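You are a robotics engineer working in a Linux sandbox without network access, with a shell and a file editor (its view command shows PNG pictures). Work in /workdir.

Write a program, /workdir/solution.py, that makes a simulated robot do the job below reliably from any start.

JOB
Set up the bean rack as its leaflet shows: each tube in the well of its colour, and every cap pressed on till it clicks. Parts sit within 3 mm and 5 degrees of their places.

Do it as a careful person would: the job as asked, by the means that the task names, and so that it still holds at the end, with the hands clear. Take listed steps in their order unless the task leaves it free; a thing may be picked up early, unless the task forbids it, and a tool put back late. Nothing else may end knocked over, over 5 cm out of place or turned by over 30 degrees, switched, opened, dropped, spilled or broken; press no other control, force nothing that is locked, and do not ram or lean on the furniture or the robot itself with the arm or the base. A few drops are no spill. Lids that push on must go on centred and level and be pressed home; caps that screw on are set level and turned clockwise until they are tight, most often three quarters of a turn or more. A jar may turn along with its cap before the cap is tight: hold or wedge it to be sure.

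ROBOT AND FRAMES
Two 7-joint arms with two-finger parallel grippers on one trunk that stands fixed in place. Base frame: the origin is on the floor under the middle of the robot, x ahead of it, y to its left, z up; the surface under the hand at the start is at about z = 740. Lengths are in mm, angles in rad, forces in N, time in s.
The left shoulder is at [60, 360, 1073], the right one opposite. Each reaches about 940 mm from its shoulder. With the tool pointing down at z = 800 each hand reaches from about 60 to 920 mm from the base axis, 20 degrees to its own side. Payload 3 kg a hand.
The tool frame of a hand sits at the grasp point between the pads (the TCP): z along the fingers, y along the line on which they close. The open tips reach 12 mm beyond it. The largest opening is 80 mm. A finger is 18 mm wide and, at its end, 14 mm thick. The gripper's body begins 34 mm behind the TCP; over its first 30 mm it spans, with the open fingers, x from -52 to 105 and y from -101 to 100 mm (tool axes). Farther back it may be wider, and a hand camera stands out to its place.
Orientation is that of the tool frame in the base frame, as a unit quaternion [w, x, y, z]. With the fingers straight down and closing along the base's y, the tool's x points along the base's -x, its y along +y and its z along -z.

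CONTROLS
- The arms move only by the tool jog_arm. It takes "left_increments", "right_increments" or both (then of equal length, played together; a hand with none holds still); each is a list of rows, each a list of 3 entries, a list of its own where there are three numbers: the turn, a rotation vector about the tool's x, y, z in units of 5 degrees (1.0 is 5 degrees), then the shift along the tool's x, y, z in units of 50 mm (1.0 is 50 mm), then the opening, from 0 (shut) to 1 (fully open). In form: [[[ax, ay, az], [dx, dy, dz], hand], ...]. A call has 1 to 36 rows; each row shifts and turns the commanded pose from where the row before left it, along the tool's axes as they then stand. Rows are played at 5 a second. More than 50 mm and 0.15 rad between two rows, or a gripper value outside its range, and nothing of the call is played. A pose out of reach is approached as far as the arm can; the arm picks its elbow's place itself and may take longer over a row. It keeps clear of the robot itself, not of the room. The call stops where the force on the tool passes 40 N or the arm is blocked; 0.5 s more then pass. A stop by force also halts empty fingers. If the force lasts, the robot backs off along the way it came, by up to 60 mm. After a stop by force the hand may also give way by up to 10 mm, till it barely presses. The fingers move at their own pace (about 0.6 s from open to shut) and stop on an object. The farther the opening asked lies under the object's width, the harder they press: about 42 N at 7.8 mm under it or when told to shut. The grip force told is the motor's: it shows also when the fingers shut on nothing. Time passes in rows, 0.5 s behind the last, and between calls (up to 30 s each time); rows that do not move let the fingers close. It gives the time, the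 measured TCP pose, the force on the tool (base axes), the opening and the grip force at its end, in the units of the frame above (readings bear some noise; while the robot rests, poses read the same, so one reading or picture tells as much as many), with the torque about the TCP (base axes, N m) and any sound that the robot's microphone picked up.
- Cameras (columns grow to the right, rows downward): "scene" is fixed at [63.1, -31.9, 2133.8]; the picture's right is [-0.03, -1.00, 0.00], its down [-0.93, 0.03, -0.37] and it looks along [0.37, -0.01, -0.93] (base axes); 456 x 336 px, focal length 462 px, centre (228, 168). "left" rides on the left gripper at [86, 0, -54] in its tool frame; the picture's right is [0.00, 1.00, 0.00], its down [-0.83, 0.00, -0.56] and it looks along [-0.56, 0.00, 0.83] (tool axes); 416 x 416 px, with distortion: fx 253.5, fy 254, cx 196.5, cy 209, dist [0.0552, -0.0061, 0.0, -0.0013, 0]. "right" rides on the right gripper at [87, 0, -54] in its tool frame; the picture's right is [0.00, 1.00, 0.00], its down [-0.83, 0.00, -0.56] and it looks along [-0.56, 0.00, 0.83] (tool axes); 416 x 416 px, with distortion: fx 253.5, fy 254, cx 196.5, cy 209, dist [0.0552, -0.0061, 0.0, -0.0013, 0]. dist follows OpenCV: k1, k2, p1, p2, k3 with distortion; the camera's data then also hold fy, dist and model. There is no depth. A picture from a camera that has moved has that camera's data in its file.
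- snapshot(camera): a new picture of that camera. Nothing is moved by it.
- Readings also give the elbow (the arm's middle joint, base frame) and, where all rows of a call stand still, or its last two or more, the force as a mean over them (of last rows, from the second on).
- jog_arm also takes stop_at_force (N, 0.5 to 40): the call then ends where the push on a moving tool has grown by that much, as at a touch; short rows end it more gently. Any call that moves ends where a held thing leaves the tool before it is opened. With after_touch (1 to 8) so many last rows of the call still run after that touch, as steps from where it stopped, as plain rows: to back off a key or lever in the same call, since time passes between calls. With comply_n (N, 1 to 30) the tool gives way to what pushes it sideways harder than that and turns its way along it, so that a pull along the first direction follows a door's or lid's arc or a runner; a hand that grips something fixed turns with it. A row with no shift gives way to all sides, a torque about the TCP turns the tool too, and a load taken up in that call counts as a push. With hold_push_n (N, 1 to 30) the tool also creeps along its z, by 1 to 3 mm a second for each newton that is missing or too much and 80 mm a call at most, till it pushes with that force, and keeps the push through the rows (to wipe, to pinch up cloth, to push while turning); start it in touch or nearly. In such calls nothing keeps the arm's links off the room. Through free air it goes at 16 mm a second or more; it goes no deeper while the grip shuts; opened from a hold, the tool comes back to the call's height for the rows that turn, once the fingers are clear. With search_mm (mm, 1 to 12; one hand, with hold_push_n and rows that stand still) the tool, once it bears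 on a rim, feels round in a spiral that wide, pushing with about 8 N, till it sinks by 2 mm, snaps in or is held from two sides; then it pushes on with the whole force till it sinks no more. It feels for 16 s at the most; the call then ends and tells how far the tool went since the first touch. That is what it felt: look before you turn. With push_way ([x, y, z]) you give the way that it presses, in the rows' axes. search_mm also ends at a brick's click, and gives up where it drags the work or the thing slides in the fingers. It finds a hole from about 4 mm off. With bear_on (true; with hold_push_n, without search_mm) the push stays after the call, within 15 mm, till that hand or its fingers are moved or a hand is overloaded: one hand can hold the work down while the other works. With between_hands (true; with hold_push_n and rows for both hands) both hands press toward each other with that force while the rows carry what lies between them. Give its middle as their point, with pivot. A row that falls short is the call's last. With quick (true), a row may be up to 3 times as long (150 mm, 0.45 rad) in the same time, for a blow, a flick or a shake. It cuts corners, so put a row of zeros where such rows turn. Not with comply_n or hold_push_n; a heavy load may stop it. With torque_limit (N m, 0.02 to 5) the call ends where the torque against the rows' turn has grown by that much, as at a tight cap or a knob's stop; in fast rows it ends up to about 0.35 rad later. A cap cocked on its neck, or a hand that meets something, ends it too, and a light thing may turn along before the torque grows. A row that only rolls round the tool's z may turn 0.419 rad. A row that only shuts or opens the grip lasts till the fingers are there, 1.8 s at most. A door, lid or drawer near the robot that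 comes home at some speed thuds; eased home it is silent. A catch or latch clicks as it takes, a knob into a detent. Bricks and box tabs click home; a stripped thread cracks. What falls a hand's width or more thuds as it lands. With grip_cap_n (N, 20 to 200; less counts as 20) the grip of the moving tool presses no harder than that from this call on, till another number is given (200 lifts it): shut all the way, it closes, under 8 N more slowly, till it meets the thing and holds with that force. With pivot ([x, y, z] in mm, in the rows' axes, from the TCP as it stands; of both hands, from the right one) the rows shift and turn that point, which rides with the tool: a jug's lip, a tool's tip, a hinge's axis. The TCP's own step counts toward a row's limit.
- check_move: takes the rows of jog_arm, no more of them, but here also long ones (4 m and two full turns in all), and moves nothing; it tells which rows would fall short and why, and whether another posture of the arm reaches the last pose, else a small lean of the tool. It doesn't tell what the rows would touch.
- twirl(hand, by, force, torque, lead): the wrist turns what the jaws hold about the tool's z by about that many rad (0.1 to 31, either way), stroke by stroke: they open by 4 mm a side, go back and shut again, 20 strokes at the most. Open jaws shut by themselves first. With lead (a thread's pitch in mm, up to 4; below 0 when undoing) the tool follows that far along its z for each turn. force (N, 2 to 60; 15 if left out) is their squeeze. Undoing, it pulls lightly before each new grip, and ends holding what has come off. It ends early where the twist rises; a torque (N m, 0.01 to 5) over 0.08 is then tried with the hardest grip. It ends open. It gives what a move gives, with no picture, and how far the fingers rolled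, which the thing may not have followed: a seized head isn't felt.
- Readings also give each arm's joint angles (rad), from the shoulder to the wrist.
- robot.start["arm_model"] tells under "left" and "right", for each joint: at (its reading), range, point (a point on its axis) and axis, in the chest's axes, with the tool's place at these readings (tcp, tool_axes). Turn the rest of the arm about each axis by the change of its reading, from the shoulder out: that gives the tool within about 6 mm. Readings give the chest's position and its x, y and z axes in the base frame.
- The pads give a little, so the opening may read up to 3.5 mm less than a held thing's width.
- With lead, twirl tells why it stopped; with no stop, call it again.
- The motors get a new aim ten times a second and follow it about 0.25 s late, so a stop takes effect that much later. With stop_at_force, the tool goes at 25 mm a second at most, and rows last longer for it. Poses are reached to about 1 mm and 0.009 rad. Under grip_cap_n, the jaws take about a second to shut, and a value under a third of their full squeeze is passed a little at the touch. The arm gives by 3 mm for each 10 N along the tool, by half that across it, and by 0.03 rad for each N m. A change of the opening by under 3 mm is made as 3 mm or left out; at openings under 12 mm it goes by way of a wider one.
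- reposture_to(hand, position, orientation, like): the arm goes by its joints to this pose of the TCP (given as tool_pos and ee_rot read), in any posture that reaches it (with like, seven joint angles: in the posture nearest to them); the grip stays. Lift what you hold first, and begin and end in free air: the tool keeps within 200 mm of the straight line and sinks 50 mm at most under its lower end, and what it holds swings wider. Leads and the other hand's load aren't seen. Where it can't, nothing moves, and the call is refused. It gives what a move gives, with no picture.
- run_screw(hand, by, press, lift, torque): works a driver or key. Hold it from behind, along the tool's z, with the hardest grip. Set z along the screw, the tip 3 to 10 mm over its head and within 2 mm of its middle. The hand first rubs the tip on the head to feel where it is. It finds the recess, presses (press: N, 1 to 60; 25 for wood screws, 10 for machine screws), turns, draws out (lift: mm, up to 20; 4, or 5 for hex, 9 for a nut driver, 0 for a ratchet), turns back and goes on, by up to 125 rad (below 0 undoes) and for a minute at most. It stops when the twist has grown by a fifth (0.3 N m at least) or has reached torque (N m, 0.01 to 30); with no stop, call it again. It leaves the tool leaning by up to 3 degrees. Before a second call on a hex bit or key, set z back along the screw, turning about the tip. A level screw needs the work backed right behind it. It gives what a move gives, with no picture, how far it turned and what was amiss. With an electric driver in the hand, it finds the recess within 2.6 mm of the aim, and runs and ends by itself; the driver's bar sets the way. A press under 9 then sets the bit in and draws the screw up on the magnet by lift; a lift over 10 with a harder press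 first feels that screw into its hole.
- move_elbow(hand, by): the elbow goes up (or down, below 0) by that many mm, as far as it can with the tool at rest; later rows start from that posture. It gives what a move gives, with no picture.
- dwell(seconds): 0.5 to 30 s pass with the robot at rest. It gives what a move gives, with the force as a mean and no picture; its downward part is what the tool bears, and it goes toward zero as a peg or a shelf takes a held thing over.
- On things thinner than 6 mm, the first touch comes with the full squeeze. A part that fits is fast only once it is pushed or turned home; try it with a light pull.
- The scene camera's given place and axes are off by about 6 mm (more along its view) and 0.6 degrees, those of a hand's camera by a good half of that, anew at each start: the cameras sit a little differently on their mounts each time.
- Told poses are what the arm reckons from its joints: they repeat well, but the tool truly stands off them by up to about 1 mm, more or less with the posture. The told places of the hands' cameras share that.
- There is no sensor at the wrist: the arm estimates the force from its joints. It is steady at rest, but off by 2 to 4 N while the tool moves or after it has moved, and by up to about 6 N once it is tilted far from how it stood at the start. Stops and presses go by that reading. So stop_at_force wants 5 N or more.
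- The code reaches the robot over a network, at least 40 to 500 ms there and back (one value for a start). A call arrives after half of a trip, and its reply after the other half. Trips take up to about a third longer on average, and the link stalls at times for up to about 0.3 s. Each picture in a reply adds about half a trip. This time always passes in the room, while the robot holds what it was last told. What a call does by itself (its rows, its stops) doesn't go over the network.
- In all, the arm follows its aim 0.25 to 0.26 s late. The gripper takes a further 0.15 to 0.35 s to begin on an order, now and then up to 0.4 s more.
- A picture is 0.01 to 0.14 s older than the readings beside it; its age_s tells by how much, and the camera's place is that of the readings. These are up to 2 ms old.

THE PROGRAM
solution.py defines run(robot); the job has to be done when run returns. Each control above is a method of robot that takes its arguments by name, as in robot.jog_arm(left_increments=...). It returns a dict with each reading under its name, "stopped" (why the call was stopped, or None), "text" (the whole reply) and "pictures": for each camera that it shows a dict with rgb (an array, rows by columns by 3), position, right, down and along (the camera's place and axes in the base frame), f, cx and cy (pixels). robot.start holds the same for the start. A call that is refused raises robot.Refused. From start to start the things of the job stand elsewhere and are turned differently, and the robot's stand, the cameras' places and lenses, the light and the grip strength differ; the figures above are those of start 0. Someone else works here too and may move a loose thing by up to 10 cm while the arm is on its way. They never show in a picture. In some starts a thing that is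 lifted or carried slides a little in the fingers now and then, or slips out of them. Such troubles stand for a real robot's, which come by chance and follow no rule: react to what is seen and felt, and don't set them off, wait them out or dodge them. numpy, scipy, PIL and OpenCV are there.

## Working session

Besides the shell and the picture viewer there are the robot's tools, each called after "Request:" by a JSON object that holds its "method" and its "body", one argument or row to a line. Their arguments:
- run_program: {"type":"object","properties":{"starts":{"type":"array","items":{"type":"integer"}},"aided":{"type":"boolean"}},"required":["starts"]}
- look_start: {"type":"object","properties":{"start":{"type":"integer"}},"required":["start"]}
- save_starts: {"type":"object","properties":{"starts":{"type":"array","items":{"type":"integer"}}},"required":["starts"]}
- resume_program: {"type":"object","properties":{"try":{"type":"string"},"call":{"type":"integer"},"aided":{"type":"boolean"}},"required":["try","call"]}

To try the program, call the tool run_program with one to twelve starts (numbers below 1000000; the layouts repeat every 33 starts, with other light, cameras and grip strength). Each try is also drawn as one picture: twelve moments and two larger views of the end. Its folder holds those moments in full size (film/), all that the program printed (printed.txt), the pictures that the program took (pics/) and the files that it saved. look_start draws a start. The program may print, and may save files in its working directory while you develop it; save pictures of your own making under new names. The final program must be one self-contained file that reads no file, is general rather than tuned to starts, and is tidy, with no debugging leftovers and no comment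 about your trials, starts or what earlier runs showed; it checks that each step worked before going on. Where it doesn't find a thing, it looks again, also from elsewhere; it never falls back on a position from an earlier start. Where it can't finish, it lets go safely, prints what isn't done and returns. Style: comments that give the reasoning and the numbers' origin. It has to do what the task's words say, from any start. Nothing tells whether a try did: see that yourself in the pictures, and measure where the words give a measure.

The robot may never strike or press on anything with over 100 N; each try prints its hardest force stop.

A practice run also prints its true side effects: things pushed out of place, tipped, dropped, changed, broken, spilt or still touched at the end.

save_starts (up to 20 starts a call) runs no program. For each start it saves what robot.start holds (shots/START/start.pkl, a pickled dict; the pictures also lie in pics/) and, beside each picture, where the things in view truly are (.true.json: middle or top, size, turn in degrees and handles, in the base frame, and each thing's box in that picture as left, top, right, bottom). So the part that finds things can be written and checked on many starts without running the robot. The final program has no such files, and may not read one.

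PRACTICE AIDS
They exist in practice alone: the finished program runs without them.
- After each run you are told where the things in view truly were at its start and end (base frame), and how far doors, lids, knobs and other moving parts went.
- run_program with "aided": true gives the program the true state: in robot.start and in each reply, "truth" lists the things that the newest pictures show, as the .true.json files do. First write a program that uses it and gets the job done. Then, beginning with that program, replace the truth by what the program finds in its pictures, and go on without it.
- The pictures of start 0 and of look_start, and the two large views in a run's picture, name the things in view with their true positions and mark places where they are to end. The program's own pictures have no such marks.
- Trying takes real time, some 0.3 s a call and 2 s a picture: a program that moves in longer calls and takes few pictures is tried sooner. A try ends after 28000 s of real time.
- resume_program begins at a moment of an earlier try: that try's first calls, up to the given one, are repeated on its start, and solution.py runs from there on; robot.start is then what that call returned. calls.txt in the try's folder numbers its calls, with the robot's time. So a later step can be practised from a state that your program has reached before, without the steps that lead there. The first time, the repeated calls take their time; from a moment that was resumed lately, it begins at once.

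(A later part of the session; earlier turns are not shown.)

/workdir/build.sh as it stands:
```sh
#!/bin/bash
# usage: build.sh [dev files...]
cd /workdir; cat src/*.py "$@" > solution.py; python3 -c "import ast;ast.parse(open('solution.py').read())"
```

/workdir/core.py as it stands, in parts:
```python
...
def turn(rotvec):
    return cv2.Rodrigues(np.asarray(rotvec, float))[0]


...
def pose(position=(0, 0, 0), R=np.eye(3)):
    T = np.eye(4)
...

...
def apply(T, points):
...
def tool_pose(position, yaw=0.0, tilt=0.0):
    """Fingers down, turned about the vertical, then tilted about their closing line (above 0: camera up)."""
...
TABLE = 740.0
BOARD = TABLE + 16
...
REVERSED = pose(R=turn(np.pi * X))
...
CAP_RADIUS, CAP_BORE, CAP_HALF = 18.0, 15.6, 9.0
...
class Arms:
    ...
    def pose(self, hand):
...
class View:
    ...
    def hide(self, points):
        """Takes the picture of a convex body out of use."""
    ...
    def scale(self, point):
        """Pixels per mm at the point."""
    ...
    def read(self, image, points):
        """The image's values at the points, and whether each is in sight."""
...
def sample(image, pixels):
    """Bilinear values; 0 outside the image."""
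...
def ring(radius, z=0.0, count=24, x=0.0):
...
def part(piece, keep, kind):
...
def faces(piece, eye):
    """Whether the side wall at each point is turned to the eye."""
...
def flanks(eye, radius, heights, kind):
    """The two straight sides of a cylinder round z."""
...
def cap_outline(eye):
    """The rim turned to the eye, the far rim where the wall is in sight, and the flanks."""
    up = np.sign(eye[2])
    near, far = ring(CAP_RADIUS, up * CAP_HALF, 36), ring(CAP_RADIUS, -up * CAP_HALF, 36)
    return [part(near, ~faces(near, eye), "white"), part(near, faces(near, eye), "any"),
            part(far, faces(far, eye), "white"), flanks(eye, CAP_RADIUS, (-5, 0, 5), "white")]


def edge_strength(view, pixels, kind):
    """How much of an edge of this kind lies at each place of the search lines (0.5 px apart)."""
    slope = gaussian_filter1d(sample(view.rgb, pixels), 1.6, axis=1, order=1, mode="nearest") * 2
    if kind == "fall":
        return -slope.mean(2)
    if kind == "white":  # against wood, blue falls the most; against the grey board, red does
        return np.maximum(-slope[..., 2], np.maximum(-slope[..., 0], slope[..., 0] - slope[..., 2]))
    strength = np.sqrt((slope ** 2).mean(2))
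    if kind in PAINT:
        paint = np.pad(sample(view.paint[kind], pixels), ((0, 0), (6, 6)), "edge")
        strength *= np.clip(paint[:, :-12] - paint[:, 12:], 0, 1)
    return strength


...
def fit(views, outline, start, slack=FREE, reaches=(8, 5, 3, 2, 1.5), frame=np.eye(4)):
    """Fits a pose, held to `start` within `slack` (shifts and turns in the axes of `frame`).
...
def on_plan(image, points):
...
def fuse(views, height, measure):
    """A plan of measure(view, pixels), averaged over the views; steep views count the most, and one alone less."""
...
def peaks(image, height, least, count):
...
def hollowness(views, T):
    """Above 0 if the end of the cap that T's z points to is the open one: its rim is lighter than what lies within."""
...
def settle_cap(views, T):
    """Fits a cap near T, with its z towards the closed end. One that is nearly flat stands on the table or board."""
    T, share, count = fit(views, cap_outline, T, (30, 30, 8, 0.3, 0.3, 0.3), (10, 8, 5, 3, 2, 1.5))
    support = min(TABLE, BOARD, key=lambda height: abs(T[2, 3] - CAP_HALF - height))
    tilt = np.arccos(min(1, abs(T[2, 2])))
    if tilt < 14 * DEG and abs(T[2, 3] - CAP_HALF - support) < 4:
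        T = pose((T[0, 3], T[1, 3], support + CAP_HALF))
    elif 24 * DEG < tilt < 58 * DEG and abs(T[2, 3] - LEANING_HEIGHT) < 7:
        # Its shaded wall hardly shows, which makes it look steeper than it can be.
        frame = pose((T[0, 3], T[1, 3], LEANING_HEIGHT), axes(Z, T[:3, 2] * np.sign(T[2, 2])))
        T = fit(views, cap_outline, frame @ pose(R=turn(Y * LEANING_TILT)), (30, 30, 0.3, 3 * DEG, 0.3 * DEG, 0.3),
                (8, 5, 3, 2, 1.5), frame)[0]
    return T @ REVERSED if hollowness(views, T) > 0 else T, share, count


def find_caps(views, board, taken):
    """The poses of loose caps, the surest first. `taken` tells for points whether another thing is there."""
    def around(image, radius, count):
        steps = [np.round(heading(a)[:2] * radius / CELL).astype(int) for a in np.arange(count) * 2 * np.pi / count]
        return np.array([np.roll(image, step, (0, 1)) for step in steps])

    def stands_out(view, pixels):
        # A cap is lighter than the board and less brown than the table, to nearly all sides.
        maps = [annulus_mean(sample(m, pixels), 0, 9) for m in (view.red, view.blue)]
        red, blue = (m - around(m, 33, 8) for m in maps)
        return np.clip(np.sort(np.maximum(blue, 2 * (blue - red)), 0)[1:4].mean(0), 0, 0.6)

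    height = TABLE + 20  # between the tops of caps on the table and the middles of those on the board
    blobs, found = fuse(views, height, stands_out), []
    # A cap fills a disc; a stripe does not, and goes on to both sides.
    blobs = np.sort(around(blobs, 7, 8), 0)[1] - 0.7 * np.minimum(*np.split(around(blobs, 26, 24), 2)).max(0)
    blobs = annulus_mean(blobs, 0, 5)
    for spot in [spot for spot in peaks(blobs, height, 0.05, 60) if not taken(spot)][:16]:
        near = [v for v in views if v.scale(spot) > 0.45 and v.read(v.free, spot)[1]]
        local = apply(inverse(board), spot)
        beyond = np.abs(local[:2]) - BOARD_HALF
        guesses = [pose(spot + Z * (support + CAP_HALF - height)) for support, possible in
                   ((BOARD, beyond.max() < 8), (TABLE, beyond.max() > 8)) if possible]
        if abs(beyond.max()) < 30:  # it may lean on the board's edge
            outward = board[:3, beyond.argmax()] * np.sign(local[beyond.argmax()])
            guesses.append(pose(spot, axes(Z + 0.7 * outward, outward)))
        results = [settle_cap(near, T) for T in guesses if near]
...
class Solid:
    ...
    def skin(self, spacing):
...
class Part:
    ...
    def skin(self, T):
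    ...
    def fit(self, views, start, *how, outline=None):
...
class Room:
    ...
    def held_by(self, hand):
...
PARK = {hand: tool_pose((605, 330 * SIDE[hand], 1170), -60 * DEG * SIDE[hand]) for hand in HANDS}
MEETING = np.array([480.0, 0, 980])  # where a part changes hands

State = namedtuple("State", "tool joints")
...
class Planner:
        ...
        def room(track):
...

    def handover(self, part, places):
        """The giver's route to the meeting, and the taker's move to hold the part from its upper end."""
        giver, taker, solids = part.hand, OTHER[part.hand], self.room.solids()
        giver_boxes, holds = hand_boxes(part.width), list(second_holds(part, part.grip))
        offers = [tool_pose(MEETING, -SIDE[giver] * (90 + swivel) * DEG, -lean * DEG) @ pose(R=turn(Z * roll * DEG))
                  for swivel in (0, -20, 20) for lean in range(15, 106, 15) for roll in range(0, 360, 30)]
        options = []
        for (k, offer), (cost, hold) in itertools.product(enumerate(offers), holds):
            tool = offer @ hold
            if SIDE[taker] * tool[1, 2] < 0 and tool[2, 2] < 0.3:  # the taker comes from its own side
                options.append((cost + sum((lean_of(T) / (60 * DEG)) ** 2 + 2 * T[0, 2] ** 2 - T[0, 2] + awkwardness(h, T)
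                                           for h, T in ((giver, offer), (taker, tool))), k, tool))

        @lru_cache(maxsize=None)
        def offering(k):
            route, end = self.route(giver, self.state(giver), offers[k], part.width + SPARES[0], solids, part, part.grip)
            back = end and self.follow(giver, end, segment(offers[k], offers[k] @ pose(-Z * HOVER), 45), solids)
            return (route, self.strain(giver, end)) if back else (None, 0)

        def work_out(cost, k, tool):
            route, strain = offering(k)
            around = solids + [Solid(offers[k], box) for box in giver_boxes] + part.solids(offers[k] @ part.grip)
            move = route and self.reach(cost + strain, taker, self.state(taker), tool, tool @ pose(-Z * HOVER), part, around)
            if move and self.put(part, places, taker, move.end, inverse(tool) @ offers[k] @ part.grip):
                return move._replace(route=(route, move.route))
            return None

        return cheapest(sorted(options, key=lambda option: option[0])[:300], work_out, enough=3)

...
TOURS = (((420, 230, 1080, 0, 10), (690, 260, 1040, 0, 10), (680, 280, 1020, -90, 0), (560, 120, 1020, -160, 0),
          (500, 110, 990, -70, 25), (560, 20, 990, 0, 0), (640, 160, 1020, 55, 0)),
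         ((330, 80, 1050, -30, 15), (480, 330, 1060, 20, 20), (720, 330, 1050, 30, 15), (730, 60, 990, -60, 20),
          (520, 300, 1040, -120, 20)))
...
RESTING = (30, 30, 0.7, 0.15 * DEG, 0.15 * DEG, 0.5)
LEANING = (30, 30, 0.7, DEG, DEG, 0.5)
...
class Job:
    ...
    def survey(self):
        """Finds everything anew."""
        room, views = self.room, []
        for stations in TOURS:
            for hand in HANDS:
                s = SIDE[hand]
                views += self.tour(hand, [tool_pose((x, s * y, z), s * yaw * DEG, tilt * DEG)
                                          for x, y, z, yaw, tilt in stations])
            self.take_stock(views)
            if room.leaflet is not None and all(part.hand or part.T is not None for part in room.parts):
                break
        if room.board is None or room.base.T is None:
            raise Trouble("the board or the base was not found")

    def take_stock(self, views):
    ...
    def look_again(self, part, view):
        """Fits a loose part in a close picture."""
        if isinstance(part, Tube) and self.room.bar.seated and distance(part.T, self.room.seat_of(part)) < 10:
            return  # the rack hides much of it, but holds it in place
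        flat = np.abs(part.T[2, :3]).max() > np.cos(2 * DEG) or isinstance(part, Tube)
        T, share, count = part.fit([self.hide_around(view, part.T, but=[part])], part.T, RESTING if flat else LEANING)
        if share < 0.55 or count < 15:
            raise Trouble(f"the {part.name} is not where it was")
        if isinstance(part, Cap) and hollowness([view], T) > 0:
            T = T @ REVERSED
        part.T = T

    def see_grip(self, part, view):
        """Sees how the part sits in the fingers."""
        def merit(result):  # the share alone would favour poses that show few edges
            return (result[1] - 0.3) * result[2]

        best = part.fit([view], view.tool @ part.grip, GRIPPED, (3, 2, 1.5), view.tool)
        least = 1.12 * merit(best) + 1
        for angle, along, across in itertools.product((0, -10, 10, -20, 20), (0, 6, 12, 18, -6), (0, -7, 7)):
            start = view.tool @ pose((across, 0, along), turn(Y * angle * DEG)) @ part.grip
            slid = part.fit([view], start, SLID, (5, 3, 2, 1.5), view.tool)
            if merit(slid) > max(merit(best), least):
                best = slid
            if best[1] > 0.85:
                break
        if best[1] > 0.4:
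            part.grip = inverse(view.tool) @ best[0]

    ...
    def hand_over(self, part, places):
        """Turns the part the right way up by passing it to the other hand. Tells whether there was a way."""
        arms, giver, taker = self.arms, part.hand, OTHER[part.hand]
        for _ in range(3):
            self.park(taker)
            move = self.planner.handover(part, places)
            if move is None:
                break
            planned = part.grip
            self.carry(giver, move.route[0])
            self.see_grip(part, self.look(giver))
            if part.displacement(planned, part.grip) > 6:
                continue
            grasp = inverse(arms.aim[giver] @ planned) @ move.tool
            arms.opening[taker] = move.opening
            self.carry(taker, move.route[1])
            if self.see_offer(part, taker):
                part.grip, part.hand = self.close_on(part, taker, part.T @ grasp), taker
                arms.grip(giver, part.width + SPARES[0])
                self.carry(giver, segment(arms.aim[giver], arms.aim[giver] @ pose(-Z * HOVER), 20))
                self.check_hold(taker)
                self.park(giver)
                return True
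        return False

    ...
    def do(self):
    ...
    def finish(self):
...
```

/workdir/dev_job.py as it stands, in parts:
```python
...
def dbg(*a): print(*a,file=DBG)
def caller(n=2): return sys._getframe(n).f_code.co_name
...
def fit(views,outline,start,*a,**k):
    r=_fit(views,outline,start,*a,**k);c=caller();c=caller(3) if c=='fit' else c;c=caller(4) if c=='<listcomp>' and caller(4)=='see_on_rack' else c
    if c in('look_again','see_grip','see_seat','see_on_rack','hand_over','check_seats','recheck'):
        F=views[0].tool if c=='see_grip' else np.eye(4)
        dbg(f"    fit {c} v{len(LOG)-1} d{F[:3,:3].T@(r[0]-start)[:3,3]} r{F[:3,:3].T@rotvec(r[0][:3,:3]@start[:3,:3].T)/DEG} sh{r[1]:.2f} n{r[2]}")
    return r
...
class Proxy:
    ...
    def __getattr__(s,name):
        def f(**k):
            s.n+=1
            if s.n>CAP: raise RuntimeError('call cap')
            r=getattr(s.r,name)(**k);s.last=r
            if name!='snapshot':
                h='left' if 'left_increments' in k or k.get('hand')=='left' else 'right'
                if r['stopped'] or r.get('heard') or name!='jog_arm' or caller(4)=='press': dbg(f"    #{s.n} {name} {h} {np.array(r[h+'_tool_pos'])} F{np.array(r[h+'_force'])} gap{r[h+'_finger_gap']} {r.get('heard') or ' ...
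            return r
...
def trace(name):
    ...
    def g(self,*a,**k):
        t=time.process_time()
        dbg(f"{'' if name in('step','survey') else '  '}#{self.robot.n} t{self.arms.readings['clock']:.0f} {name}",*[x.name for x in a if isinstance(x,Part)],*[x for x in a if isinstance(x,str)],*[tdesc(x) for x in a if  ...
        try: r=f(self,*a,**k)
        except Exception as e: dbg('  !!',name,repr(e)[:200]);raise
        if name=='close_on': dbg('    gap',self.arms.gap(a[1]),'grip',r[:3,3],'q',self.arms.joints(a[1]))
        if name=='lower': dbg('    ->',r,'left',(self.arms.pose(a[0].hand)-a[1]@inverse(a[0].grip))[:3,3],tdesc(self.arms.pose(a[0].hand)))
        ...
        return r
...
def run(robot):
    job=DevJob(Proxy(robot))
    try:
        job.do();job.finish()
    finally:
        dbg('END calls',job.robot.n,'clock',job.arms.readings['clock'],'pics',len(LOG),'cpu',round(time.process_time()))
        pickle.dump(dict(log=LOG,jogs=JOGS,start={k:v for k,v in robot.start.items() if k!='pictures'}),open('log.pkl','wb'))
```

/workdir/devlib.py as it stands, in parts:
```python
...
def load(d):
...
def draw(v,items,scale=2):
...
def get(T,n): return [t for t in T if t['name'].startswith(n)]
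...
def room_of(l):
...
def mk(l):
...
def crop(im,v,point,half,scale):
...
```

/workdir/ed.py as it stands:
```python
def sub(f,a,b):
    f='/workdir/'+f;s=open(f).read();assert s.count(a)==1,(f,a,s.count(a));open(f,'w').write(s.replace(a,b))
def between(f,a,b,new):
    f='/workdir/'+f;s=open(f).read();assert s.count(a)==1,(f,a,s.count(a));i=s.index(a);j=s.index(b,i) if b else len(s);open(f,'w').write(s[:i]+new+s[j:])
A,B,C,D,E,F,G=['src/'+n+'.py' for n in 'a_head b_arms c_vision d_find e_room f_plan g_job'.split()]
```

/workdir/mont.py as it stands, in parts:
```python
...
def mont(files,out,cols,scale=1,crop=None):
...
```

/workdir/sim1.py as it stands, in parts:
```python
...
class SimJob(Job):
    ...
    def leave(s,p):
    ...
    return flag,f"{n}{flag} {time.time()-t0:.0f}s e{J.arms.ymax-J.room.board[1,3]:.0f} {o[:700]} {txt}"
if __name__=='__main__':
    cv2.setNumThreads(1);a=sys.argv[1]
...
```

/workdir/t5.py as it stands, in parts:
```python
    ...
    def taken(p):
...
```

```bash
cd /workdir && python3 - <<'E'
from ed import *
sub(G,'least = 1.12 * merit(best) + 1','least, count = 1.12 * merit(best) + 3, best[2]')
sub(G,'if best[1] > 0.85:','if best[1] > 0.85 and best[2] > 0.85 * count:')
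E
cat > t14.py <<'E'
from devlib import *
from mont import mont
ims=[]
for d in sorted(glob.glob(sys.argv[1])):
    L=load(d)['log'];seen=0
    for i,l in enumerate(L):
        if l['tag'] not in('take','hand_over','line_up','release'): continue
        v=mk(l);r=room_of(l)
        for t in get(l['truth'] or [],'tube cap'):
            c=np.array(t['centre'])
            if t['tilt']>150 and v.scale(c)>1.05 and v.read(v.free,c)[1] and seen<3:
                seen+=1;T,sh,n=r.caps[0].fit([v],pose(c+(1.5,-1.5,0),turn(np.pi*X)),RESTING)
                print(len(ims),d[-2:],i,l['tag'],T[:3,3]-c,f"{sh:.2f} {n} h{hollowness([v],T):.2f}")
                ims.append(crop(draw(v,[(cap_outline,T)],3),v,c,100,3))
mont(ims,'m.png',8,1)
E
OMP_NUM_THREADS=1 python3 t14.py 'runs/017_*'; python3 tr.py runs/017_start71 8 4
```

```text
0 66 14 take [ 2.3 -1.  -0.1] 0.97 39 h0.00
1 66 52 take [ 1.6 -1.3 -0.3] 0.90 41 h-0.13
2 66 57 take [ 2.1 -0.7 -0.4] 0.79 58 h-0.27
3 69 16 release [0.5 1.1 0.4] 0.88 58 h-0.28
4 69 17 take [0.1 1.2 0. ] 0.83 42 h-0.34
5 69 64 line_up [1.  0.7 0.3] 0.83 58 h-0.29
6 71 93 take [-0.2  1.1 -0. ] 0.88 58 h-0.82
7 71 113 take [-0.1  0.6  0.5] 0.91 58 h-0.73
8 71 130 take [0.3 0.4 0.3] 0.91 58 h-0.88
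9 77 97 take [-0.7  0.7 -0.4] 0.73 59 h-0.25
#0 t0 survey
 bas[783 33 772]z1.0 gui[567 -52 775]z1.0 red[445 98 754]z-0.0 yel[681 143 804]z1.0 gre[548 230 803]z1.0 blu[636 209 804]z1.0 pur[ 640 -121 804]z1.0 c
#30 t63 step base
 fit look_again v14 d[-0.5 0.4 0.4] r[-1.1 0.2 0.1] sh0.90 n199
 #33 t90 close_on base left [782.2 34. 781.6] y0 l2
 !! close_on Trouble('the fingers missed the base')
 !! step Trouble('the fingers missed the base')

 fit see_on_rack v49 d[ 0.3 -0. -3.5] r[0.3 0.7 0. ] sh0.25 n64
#173 t419 step purple tube
 fit look_again v50 d[-0.2 0.5 -0.9] r[-0. 0. -1.7] sh0.90 n73
 #176 t429 close_on purple tube right [ 639.9 -120. 835.2] y60 l0
 gap 30.0 grip [ 0.3 0. 33.1] q [ 0.8 0.6 -0.4 1.9 0.4 0.7 -0.9]
 fit see_grip v51 d[ 0.8 0.1 -0.9] r[-0.3 -0.5 0. ] sh0.94 n62
 fit see_grip v51 d[ 1.1 0.1 -1.2] r[-0.4 -0.3 0. ] sh0.97 n63
 fit see_seat v51 d[-2.2 0.4 -0.2] r[-0. 0. 1.] sh0.46 n67
 !! step Trouble('the seat of the purple tube is not where it was')

 fit see_on_rack v67 d[ 0.3 -0.3 7.3] r[-0.2 1.1 0. ] sh0.33 n96
 fit see_on_rack v67 d[ 7.2 -1.6 -16.6] r[-6.7 7.7 -0.1] sh0.47 n117
 fit see_on_rack v67 d[ 4.1 -1.5 0.9] r[10.5 -4.8 -0. ] sh0.34 n99
 bas*[335 13 760]z1.0 gui*[335 13 802]z1.0 red*[331 113 800]z1.0 yel*[333 63 800]z1.0 gre*[335 13 800]z1.0 blu*[337 -37 800]z1.0 pur[339 -88 876]z1.0 
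#217 t521 step purple tube
 fit see_grip v68 d[ 0.4 -0.4 -0.8] r[0.2 0.1 0. ] sh0.87 n63
 fit see_grip v68 d[ 0.6 -0.4 -1. ] r[0.2 0.3 0. ] sh0.95 n62
 fit see_seat v68 d[-1.7 0.1 -0.6] r[-0. 0. 0.6] sh0.49 n68
 !! step Trouble('the seat of the purple tube is not where it was')

 fit see_on_rack v92 d[ 0.5 1.2 -1.6] r[-1.4 -1.1 0. ] sh0.89 n57
 fit see_on_rack v92 d[ 0.5 1.2 -6.6] r[-1.4 -1.1 0. ] sh0.89 n57
 fit see_on_rack v92 d[ 0.5 1.2 -11.5] r[-1.4 -1.1 0. ] sh0.89 n57
#301 t721 step cap:green tube
 fit look_again v93 d[ 0.1 1. -1. ] r[-0.1 -0. 0. ] sh0.98 n57
 hollow look_again -0.07
 #303 t726 close_on cap:green tube right [ 551.9 -308.9 769.5] y45 l0
 !! close_on Trouble('the fingers missed the cap:green tube')
 !! step Trouble('the fingers missed the cap:green tube')
```

View /workdir/m.png

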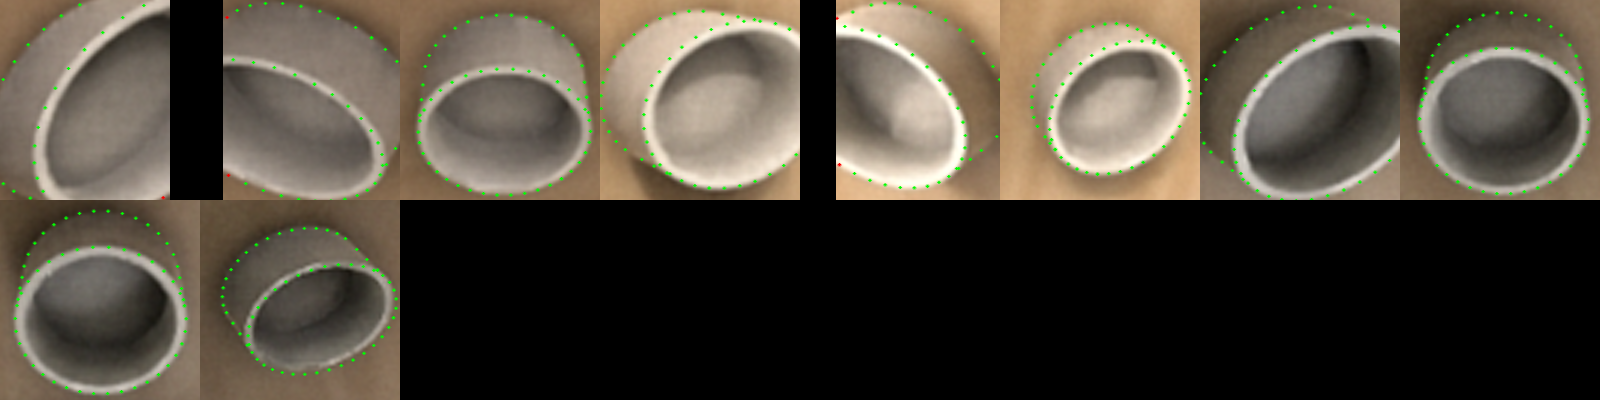

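```bash
cd /workdir && python3 - <<'E'
from ed import *
between(C,'''    """The rim turned to the eye, the far rim''','''def edge_strength''','''    """The rim turned to the eye, the far rim where the wall is in sight, the flanks, and the bore's near side."""
    up = np.sign(eye[2])
    near, far = ring(CAP_RADIUS, up * CAP_HALF, 36), ring(CAP_RADIUS, -up * CAP_HALF, 36)
    points, tangents, ways = bore = ring(CAP_BORE, -CAP_HALF)
    return [part(near, ~faces(near, eye), "white"), part(near, faces(near, eye), "any" if up > 0 else "fall"),
            part(far, faces(far, eye), "white"), flanks(eye, CAP_RADIUS, (-5, 0, 5), "white"),
            part((points, tangents, -ways), faces(bore, eye) & (up < 0), "fall")]


''')
sub(D,'''    return T @ REVERSED if hollowness(views, T) > 0 else T, share, count''','''    return T @ REVERSED if hollowness(views, T) > 0 else T, share, count''')
sub(G,'''            T = T @ REVERSED
''','''            T = part.fit([view], T @ REVERSED, RESTING if flat else LEANING)[0]
''')
E
OMP_NUM_THREADS=1 python3 t14.py 'runs/017_*'; grep -n "30[3-8] " runs/017_start71/calls.txt | cut -c1-220 | head -8; cat > t.py <<'E'
from devlib import *
L=load('runs/017_start71')['log']
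for i in (13,14,16,92,93,95,99,104):
    l=L[i];print(i,l['tag'],l['call'],[(t['name'][:8],t['centre'],t['tilt']) for t in l['truth'] if 'cap' in t['name'] and t['centre'][1]<-280 or 'base' in t['name'] and i<20])
E
python3 t.py; cat runs/017_start71/printed.txt | cut -c1-100 | head
```

```text
0 66 14 take [ 2.3 -1.  -0.1] 0.98 50 h0.00
1 66 52 take [ 2.  -1.6 -0.8] 0.71 51 h-0.15
2 66 57 take [ 1.1 -0.2  0.2] 0.93 69 h-0.40
3 69 16 release [-0.   1.3  0.7] 0.97 69 h-0.31
4 69 17 take [0.5 1.5 0.2] 0.87 52 h-0.36
5 69 64 line_up [0.6 1.1 0.7] 0.96 69 h-0.30
6 71 93 take [-0.   0.6  0.3] 0.90 69 h-0.81
7 71 113 take [-0.2  0.5  0.6] 0.94 68 h-0.74
8 71 130 take [0.3 0.2 0.4] 0.91 68 h-0.88
9 77 97 take [-0.1 -1.2 -0.1] 0.94 71 h-0.48
303:303 726.6 s snapshot
304:304 728.4 s jog_arm
305:305 731.0 s jog_arm
306:306 732.8 s jog_arm
307:307 734.5 s jog_arm
308:308 736.7 s jog_arm
13 tour 30 [('bean rac', [784.0, 27.0, 785.0], 5), ('tube cap', [688.0, -391.0, 749.0], 180), ('tube cap', [552.0, -310.0, 765.0], 0)]
14 take 33 [('bean rac', [784.0, 27.0, 785.0], 5), ('tube cap', [688.0, -391.0, 749.0], 180), ('tube cap', [552.0, -310.0, 765.0], 0)]
16 tour 44 [('bean rac', [784.0, 26.0, 785.0], 5), ('tube cap', [688.0, -391.0, 749.0], 180), ('tube cap', [552.0, -310.0, 765.0], 0)]
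92 release 301 [('tube cap', [688.0, -391.0, 749.0], 180), ('tube cap', [552.0, -310.0, 765.0], 0)]
93 take 303 [('tube cap', [688.0, -391.0, 749.0], 180), ('tube cap', [552.0, -310.0, 765.0], 0)]
95 tour 313 [('tube cap', [688.0, -391.0, 749.0], 180), ('tube cap', [603.0, -281.0, 765.0], 0)]
99 tour 321 [('tube cap', [688.0, -391.0, 749.0], 180), ('tube cap', [603.0, -281.0, 765.0], 0)]
104 tour 332 [('tube cap', [688.0, -391.0, 749.0], 180), ('tube cap', [603.0, -281.0, 765.0], 0)]
Looking again, as the fingers missed the base
Looking again, as the seat of the purple tube is not where it was
Looking again, as the seat of the purple tube is not where it was
Looking again, as the fingers missed the cap for the green tube
Looking again, as the cap for the blue tube is not where it was
Looking again, as the cap for the blue tube is not where it was
Looking again, as the cap for the blue tube is not where it was
Looking again, as the cap for the blue tube is not where it was
Traceback (most recent call last):
```

```bash
cd /workdir && grep -n -B1 -A4 "close_on base" runs/017_start71/dbg.txt | cut -c1-170 | head -24; cat > t.py <<'E'
from devlib import *
D=load('runs/017_start71');L=D['log']
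for i in (113,130):
    r=room_of(L[i]);u=r.caps[3];print(u.T[:3,3],u.T[:3,2].round(2));v=mk(L[i]);T,sh,n=u.fit([v],u.T,RESTING);print(T[:3,3],sh,n,hollowness([v],T))
print([(l['tag'],l['gap']) for l in L[14:17]])
for j in D['jogs'][14:24]: print(j[0],j[2][:3,3],j[3][-1][:3,3],j[5])
E
python3 t.py
```

```text
4-    fit look_again v14 d[-0.5  0.4  0.4] r[-1.1  0.2  0.1] sh0.90 n199
5:  #33 t90 close_on base left [782.2  34.  781.6] y0 l2
6-  !! close_on Trouble('the fingers missed the base')
7-  !! step Trouble('the fingers missed the base')
8-#40 t104 survey
9-  bas[783  32 772]z1.0 gui[567 -52 775]z1.0 red[445  98 754]z-0.0 yel[681 143 804]z1.0 gre[548 230 803]z1.0 blu[636 209 804]z1.0 pur[ 640 -121  804]z1.0 cap[ 689 -391  
--
11-    fit look_again v29 d[-0.5  0.4  0.4] r[-0.9  0.2  0. ] sh0.90 n199
12:  #72 t192 close_on base left [782.5  32.7 781.6] y0 l2
13-    gap 45.9 grip [0.8 0.  5.7] q [ 0.4  1.3 -0.1  0.8  0.1  1.1  0.4]
14-    SHORT left [780.8  33.6 779.7] y0 l1 wanted [782.5  32.7 788.6] y0 l2 [ 0.4  1.2 -0.1  0.8  0.1  1.1  0.4]
15-    SHORT left [336.6   9.6 793.8] y-87 l7 wanted [334.4  12.2 787.7] y-88 l6 [ 0.6  0.3  0.2  2.6 -0.   0.1 -0.6]
16-    fit see_grip v30 d[0.6 0.2 0.2] r[-0.2 -0.2  0.1] sh0.81 n160
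[ 456.6 -252.4  749. ] [ 0. -0. -1.]
[ 455.8 -252.5  749.6] 0.9411764705882353 68 -0.7393748884433476
[ 689.1 -391.1  749. ] [ 0. -0. -1.]
[ 688.3 -390.8  749.4] 0.9117647058823529 68 -0.883858419967335
[('take', 58.1), ('tour', 79.9), ('tour', 79.9)]
right [ 499.9 -110.   990.4] [560. -20. 990.] None
right [560.1 -19.8 990.2] [ 640. -160. 1020.] None
right [ 639.8 -159.8 1019.8] [ 400. -430. 1080.] None
left [ 399.9  429.8 1079.8] [781.7  34.2 871.2] None
left [781.8  34.9 871. ] [781.9  35.2 826.6] None
left [781.9  35.2 826.6] [782.2  34.  781.6] None
left [782.2  34.  781.6] [782.2  34.  775.6] None
left [782.2  34.  775.6] [782.2  34.  776.6] None
left [782.2  34.  776.6] [782.2  34.  776.6] None
left [782.2  34.  776.6] [782.2  34.  776.6] None
```

```bash
cd /workdir && cat > t15.py <<'E'
from devlib import *
from multiprocessing import Pool
def surveys_of(d):
    L=load(d)['log'];calls=[int(m) for m in re.findall(r'^#(\d+) t\d+ survey',open(d+'/dbg.txt').read(),re.M)]
    for c in calls:
        idx=[i for i,l in enumerate(L) if l['call']>c][:14]
        idx=list(itertools.takewhile(lambda i:L[i]['tag']=='tour',idx))
        if len(idx)>=10: yield c,[L[i] for i in idx],L[min(idx[-1]+1,len(L)-1)]
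class J(Job):
    def __init__(s,l,first):
        s.room=room_of(l);s.mounts=dict(l['mounts']);s.calibrated=not first
    def check_seats(s): pass
def one(d):
    out=[]
    for k,(c,ls,nxt) in enumerate(surveys_of(d)):
        j=J(ls[0],k==0);V=[]
        for l in ls:
            v=mk(l);v.mounts=j.mounts;V.append(v);p=j.room.held_by(l['hand'])
            if p: v.hide(p.skin(v.tool@p.grip))
        j.take_stock(V);tr=[]
        for l in ls:
            for t in l['truth'] or []:
                if not any(u['name']==t['name'] and np.linalg.norm(np.subtract(u['centre'],t['centre']))<10 for u in tr): tr.append(t)
        o=[]
        for p in j.room.parts:
            if p.seated or p.hand: continue
            if p.T is None: o.append(p.name[:3]+':None');continue
            c_=apply(p.T,{'bas':(0,-6,13.5),'gui':(0,0,-5)}.get(p.name[:3],(0,0,0)))
            t=min([t for t in tr if 'board' not in t['name']],key=lambda t:np.linalg.norm(t['centre']-c_));e=c_-t['centre'];te=np.degrees(np.arccos(np.clip(p.T[2,2],-1,1)))-t['tilt']
            if np.linalg.norm(e)>3.5 or abs(te)>6: o.append(f"{p.name[:3]}:{t['name'][:5]}{t['centre']}T{t['tilt']} e{e} t{te:.0f}")
        if o: out.append(f"{d[-2:]} #{c} "+' | '.join(o)+(' CAPS '+str([(t['centre'],t['tilt']) for t in get(tr,'tube cap')]) if any('cap:None' in x for x in o) else ''))
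    return '\n'.join(out)
if __name__=='__main__':
    cv2.setNumThreads(1)
    for r in Pool(2).imap(one,sorted(glob.glob(sys.argv[1]))):
        if r: print(r.replace('.0,',',').replace('.0]',']'),flush=True)
E
OMP_NUM_THREADS=1 timeout 575 python3 t15.py 'runs/017_*'; cut -c1-300 data/sim_out.txt
```

```text
8! 15s e420 ROOM(bas) blu:Ly-75l0 LEAVE >y-75l0 @426,183 bas:Ry9l1 >y91l6 gui:Ry91l0 >y91l0 red:Ly-60l0 >y-104l0 yel:Ly-60l0 >y-104l0 gre:Ly-60l0 >y-104l0 blu:Ly-75l0 >y-89l0 pur:Ly-60l0 >y-89l0 cap:Ry45l0 >y91l0 cap:Ry45l0 >y91l0 cap:Ry45l0 >y91l0 cap:Ry45l0 >y106l0 cap:Ry60l0 >y106l0 
10! 22s e257 ROOM(bas) pur:Ly-75l0 LEAVE >y-75l0 @485,150 bas:Ly-80l6 >y-90l6 gui:Ly-90l0 >y-90l0 red:Ly-45l0 >y-90l0 yel:Ly-45l0 >y-90l0 gre:Ly-45l0 >y-90l0 blu:Ly87l0 [y-100l45]Ry97l52 >y90l0 pur:Ly-75l0 >y-75l0 cap:Ry60l0 >y75l0 cap:Ry75l0 >y90l0 cap:Ry60l0 >y90l0 cap:Ry90l23 >y90l12 cap:Ry75l0 >multiprocessing.pool.RemoteTraceback: 
"""
Traceback (most recent call last):
  File "/workdir/t15.py", line 29, in one
    t=min([t for t in tr if 'board' not in t['name']],key=lambda t:np.linalg.norm(t['centre']-c_));e=c_-t['centre'];te=np.degrees(np.arccos(np.clip(p.T[2,2],-1,1)))-t['tilt']
ValueError: min() iterable argument is empty
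"""

The above exception was the direct cause of the following exception:

Traceback (most recent call last):
  File "/workdir/t15.py", line 35, in <module>
    for r in Pool(2).imap(one,sorted(glob.glob(sys.argv[1]))):
             ~~~~~~~~~~~~^^^^^^^^^^^^^^^^^^^^^^^^^^^^^^^^^^^^
ValueError: min() iterable argument is empty
```

```bash
cd /workdir && sed -i "s/            t=min(\[t for t in tr if 'board' not in t\['name'\]\],/            t=min([t for t in tr if 'board' not in t['name']]+[dict(name='?',centre=np.zeros(3),tilt=0)],/" t15.py; OMP_NUM_THREADS=1 timeout 575 python3 t15.py 'runs/017_*' 2>&1 | cut -c1-420
```

```text
66 #216 cap:None | cap:None | cap:None CAPS [([416, 229, 1073], 158), ([492, -90, 757], 31), ([675, -169, 765], 0), ([511, -277, 757], 34), ([686, 260, 1034], 158), ([679, 281, 1013], 169), ([682, -238, 765], 0), ([561, 122, 1013], 168), ([497, 115, 984], 143), ([558, 21, 984], 168), ([638, 158, 1015], 169), ([590, 266, 765], 180)]
66 #231 cap:None CAPS [([590, 266, 765], 180), ([492, -90, 757], 31), ([675, -169, 765], 0), ([511, -277, 757], 34), ([682, -238, 765], 0)]
66 #312 cap:None CAPS [([590, 266, 765], 180), ([335, 98, 842], 0), ([492, -90, 757], 31), ([675, -169, 765], 0), ([393, -69, 749], 180)]
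66 #403 cap:?[0. 0. 0.]T0 e[392.7 -69.2 749. ] t180 | cap:None CAPS []
67 #169 cap:tube [698, -184, 765]T0 e[ 4.8 -4.1 -6.9] t3 | cap:blue [319, 50, 800]T0 e[-59.2 -17.7 -36.9] t17 | cap:purpl[321, 100, 800]T0 e[-68.3  -9.9  -9.5] t1 | cap:None CAPS [([698, -184, 765], 0), ([685, -255, 765], 0), ([399, -430, 1074], 16), ([543, -263, 765], 0), ([603, -277, 765], 0), ([418, -229, 1074], 6)]
68 #45 cap:None | cap:None | cap:None | cap:None CAPS [([664, -279, 765], 0), ([532, -266, 765], 0), ([497, -23, 758], 35), ([586, -186, 765], 0), ([660, -81, 765], 0), ([654, -366, 749], 0), ([492, -27, 749], 0)]
72 #53 gui:oak g[487, -49, 763]T178 e[-0.5  0.3 -1.1] t-176 | cap:None | cap:None CAPS [([568, -296, 765], 0), ([472, -169, 749], 0), ([463, -26, 749], 0), ([627, -177, 765], 0), ([732, -320, 765], 0)]
76 #73 blu:blue [739, 463, 755]T90 e[-2.3 -1.3  2.4] t1
77 #40 gre:green[532, 106, 771]T90 e[ 9.  -1.2 -1.8] t0
77 #125 gre:green[532, 106, 771]T90 e[ 8.9 -1.2 -1.7] t0
```

```bash
cd /workdir && cat > t.py <<'E'
from t15 import *
from mont import mont
d='runs/017_start66'
c,ls,n=[x for x in surveys_of(d) if x[0]==231][0];V=[mk(l) for l in ls];P=np.array([590,266,765.]);ims=[]
for v in V:
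    if v.read(v.free,P)[1]: ims.append(crop(cv2.resize(v.rgb[...,::-1].astype(np.uint8),None,fx=3,fy=3,interpolation=cv2.INTER_CUBIC),v,P,90,3))
near=[v for v in V if v.scale(P)>0.45 and v.read(v.free,P)[1]]
print(settle_cap(near,pose(P+(3,3,0)))[1:],fit(near,cap_outline,pose(P,turn(np.pi*X)))[1:])
mont(ims,'m.png',8,1)
src=open('core.py').read()
exec(src[src.index('def find_caps'):src.index('    for spot in [spot')]+'    return blobs\n')
b=find_caps(V,None,None);print(on_plan(b,P[None]),[(p[:2].round(),round(float(on_plan(b,p[None])[0]),2)) for p in peaks(b,760,0.02,20)])
E
OMP_NUM_THREADS=1 python3 t.py
```

```text
(np.float64(0.9219653179190751), 346) (np.float64(0.9113300492610837), 406)
[0.] [(array([ 507., -275.]), 0.49), (array([489., -89.]), 0.46), (array([ 684., -236.]), 0.39), (array([ 678., -167.]), 0.36), (array([219., 199.]), 0.32), (array([ 207., -203.]), 0.31), (array([1047.,  619.]), 0.29), (array([1047., -548.]), 0.28), (array([336.,  58.]), 0.25), (array([ 705., -467.]), 0.24), (array([ 588., -548.]), 0.24), (array([360., 133.]), 0.24), (array([336.,   4.]), 0.23), (array([ 657., -551.]), 0.22), (array([ 564., -413.]), 0.21), (array([264., -92.]), 0.21), (array([ 750., -260.]), 0.2), (array([ 831., -128.]), 0.2), (array([ 357., -137.]), 0.19), (array([ 219., -131.]), 0.19)]
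```

View /workdir/m.png

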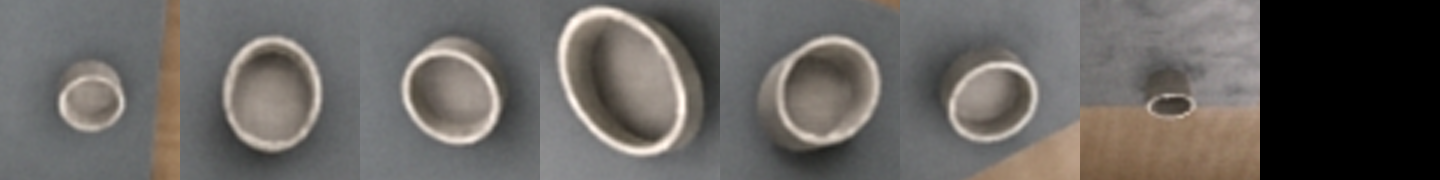

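```bash
cd /workdir && cat > t.py <<'E'
from ed import *
sub(D,'''    height = TABLE + 20  #''','''    def ridges(view, pixels):
        thin = cv2.morphologyEx(view.light, cv2.MORPH_TOPHAT, np.ones((7, 7)))
        return sample(cv2.dilate(np.minimum(thin, 0.4), np.ones((3, 3))), pixels)

    height = TABLE + 20  #''')
sub(D,'''    for spot in [spot for spot in peaks(blobs, height, 0.05, 60) if not taken(spot)][:16]:
''','''    spots = [spot for spot in peaks(blobs, height, 0.05, 60) if not taken(spot)][:16]
    for support in (TABLE, BOARD):  # of one that is upside down, just the thin rim may stand out
        rings = np.sort(around(fuse(views, support + 2 * CAP_HALF, ridges), (CAP_RADIUS + CAP_BORE) / 2, 16), 0)[3]
        spots += [spot for spot in peaks(rings, height, 0.08, 30) if not taken(spot)][:4]
    for spot in spots:
        if any(np.linalg.norm(T[:2, 3] - spot[:2]) < 20 for _, T in found):
            continue
''')
E
python3 t.py; cat > t.py <<'E'
from t15 import *
src=open('core.py').read()
exec(src[src.index('def find_caps'):src.index('    height = TABLE + 20')]+'    return [np.sort(around(fuse(views, support + 2 * CAP_HALF, ridges), (CAP_RADIUS + CAP_BORE) / 2, 16), 0)[3] for support in (TABLE,BOARD)]\n')
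for d,cc in (('runs/017_start66',231),('runs/017_start66',0),('runs/017_start71',0),('runs/017_start77',0),('runs/017_start70',0)):
    c,ls,n=[x for x in surveys_of(d) if x[0]==cc][0];V=[mk(dict(l,mounts=n['mounts'])) for l in ls]
    print(d[-2:],{tuple(t['centre']) for l in ls for t in get(l['truth'],'tube cap') if t['tilt']>150})
    for b in find_caps(V,None,None): print('  ',[(p[:2].round().astype(int).tolist(),round(float(on_plan(b,p[None])[0]),2)) for p in peaks(b,760,0.02,6)])
E
OMP_NUM_THREADS=1 python3 t.py
```

```text
66 {(590.0, 266.0, 765.0)}
   [([543, -404], 0.2), ([903, -332], 0.19), ([879, -341], 0.18), ([897, -302], 0.18), ([894, -296], 0.18), ([882, -368], 0.18)]
   [([591, 265], 0.31), ([879, -323], 0.22), ([870, -344], 0.2), ([528, -398], 0.19), ([870, -152], 0.18), ([885, -296], 0.18)]
66 {(818.0, 76.0, 749.0)}
   [([819, 76], 0.25), ([543, -404], 0.21), ([906, -332], 0.2), ([879, -341], 0.19), ([879, -374], 0.17), ([894, -296], 0.17)]
   [([888, -326], 0.21), ([870, -344], 0.2), ([531, -398], 0.19), ([870, -152], 0.18), ([885, -296], 0.18), ([873, -269], 0.17)]
71 {(456.0, -253.0, 749.0), (688.0, -391.0, 749.0)}
   [([456, -251], 0.27), ([540, -455], 0.24), ([687, -389], 0.24), ([885, 34], 0.23), ([867, -362], 0.18), ([846, 34], 0.18)]
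   [([867, -338], 0.21), ([522, -446], 0.2), ([867, 34], 0.18), ([684, -383], 0.17), ([825, 1], 0.17), ([849, -176], 0.17)]
77 {(458.0, -205.0, 749.0)}
   [([459, -206], 0.28), ([543, -455], 0.22), ([897, -293], 0.2), ([873, -308], 0.2), ([900, -263], 0.19), ([900, -239], 0.19)]
   [([870, -284], 0.23), ([864, -308], 0.2), ([534, -446], 0.19), ([867, -134], 0.19), ([876, -248], 0.19), ([900, -239], 0.18)]
70 {(869.0, 44.0, 749.0)}
   [([933, -299], 0.23), ([912, -311], 0.2), ([741, 100], 0.2), ([732, 43], 0.19), ([765, -113], 0.19), ([867, 46], 0.19)]
   [([912, -296], 0.22), ([918, -272], 0.19), ([903, -260], 0.19), ([924, -245], 0.19), ([903, -323], 0.18), ([897, -521], 0.18)]
```

```bash
cd /workdir && cat > t.py <<'E'
from ed import *
sub(F,'''MEETING = np.array([480.0, 0, 980])  # where a part changes hands
''','''MEETINGS = [(490, 0, z) for z in (880, 930, 980)]  # where a part changes hands: low, in case it falls
''')
sub(F,'''    def handover(self, part, places):
''','''    def handover(self, part, places, meeting):
''')
sub(F,'tool_pose(MEETING, ','tool_pose(meeting, ')
sub(G,'''            move = self.planner.handover(part, places)
''','''            moves = filter(None, (self.planner.handover(part, places, meeting) for meeting in MEETINGS))
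            move = next(moves, None)
''')
sub(G,'''        room, views = self.room, []
        for stations in TOURS:''','''        room, views = self.room, []
        for part in [part for part in room.parts if part.hand]:
            with suppress(Trouble):  # it would hide much, and might fall on the way
                self.leave(part)
        for stations in TOURS:''')
sub('dev_job.py','''        job.do();job.finish()
''','''        job.do();job.finish()
    except RuntimeError: print('call cap')
    except Exception: dbg(traceback.format_exc());print('EXC',traceback.format_exc()[-150:])
''')
sub('dev_job.py','''            if name!='snapshot':''','''            if name!='snapshot':
                if caller(3)=='grip' and caller(4)=='close_on': dbg('    grip gaps',r['left_finger_gap'],r['right_finger_gap'])''')
sub('dev_job.py',"'hand_over','check_seats'","'see_offer','check_seats'")
sub('dev_job.py','CAP=480','''_sf=shows_foil
def shows_foil(v,T):
    r=_sf(v,T);dbg('    foil',r);return r
CAP=560''')
sub('dev_job.py',"if name=='close_on': dbg(","if name=='hand_over': dbg('    ->',r)\n        if name=='close_on': dbg(")
E
python3 t.py; cut -c1-100 data/sim_out.txt; pgrep -f sim1.py; OMP_NUM_THREADS=1 timeout 500 python3 sim.py 0,26 v
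```

```text
8! 15s e420 ROOM(bas) blu:Ly-75l0 LEAVE >y-75l0 @426,183 bas:Ry9l1 >y91l6 gui:Ry91l0 >y91l0 red:Ly-6
10! 22s e257 ROOM(bas) pur:Ly-75l0 LEAVE >y-75l0 @485,150 bas:Ly-80l6 >y-90l6 gui:Ly-90l0 >y-90l0 re
12! 44s e385 bas:Ly-90l6 >y-90l6 gui:Ly-90l0 >y-90l0 red:Ly-60l0 >y-75l0 ROOM(yel) gre:Ly-45l0 LEAVE
14! 50s e357 bas:Ly-89l0 >y-89l0 gui:Ly-89l0 >y-89l0 red:Ly-60l0 >y-89l0 ROOM(yel) pur:Ly-60l0 LEAVE
16! 42s e429 bas:Ly-87l0 >y-90l0 gui:Ry90l0 >y90l0 red:Ly-60l0 >y-105l0 yel:Ry178l24 LEAVE >y88l24 @
25! 62s e382 bas:Ry-89l18 >y91l18 gui:Ry91l0 >y91l0 red:Ly-60l0 >y-104l0 ROOM(yel) blu:Ly-45l24 LEAV
5017
5020
5021
0 38s e415 bas:Ly-91l0 >y-91l0 gui:Ly-91l0 >y-91l0 red:Ly-60l0 >y-91l0 yel:Ly-45l0 >y-91l0 gre:Ly-167l0 [y-90l45]Ry90l45 R >y89l0 blu:Ly-45l0 >y-106l0 pur:Ly-180l12 [y-90l45]Ry90l45 R >y104l12 cap:Ly-30l6 [y-180l90]Ry82l84 >y89l6 cap:Ry60l0 >y104l0 cap:Ry179l25 >y104l6 cap:Ry60l0 >y89l0 cap:Ry74l28 >y74l6 R 
26 40s e341 bas:Ly-90l0 >y-90l0 gui:Ly-90l0 >y-90l0 red:Ly-60l0 >y-90l0 yel:Ly-60l0 >y-90l0 gre:Ly-79l12 [y60l60]Ry88l61 >y90l12 blu:Ly-45l0 >y-105l0 pur:Ly-103l0 [y-90l45]Ry90l45 R >y90l0 cap:Ry45l0 [y30l90]Ly-104l84 >y-90l6 cap:Ry45l0 [y30l90]Ly-104l84 R >y-105l6 cap:Ly-0l6 >y-120l30 R cap:Ry60l0 >y90l0 cap:Ry60l0 >y90l0 
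```

```bash
cd /workdir && ./build.sh dev_job.py
```

```text
(no output)
```

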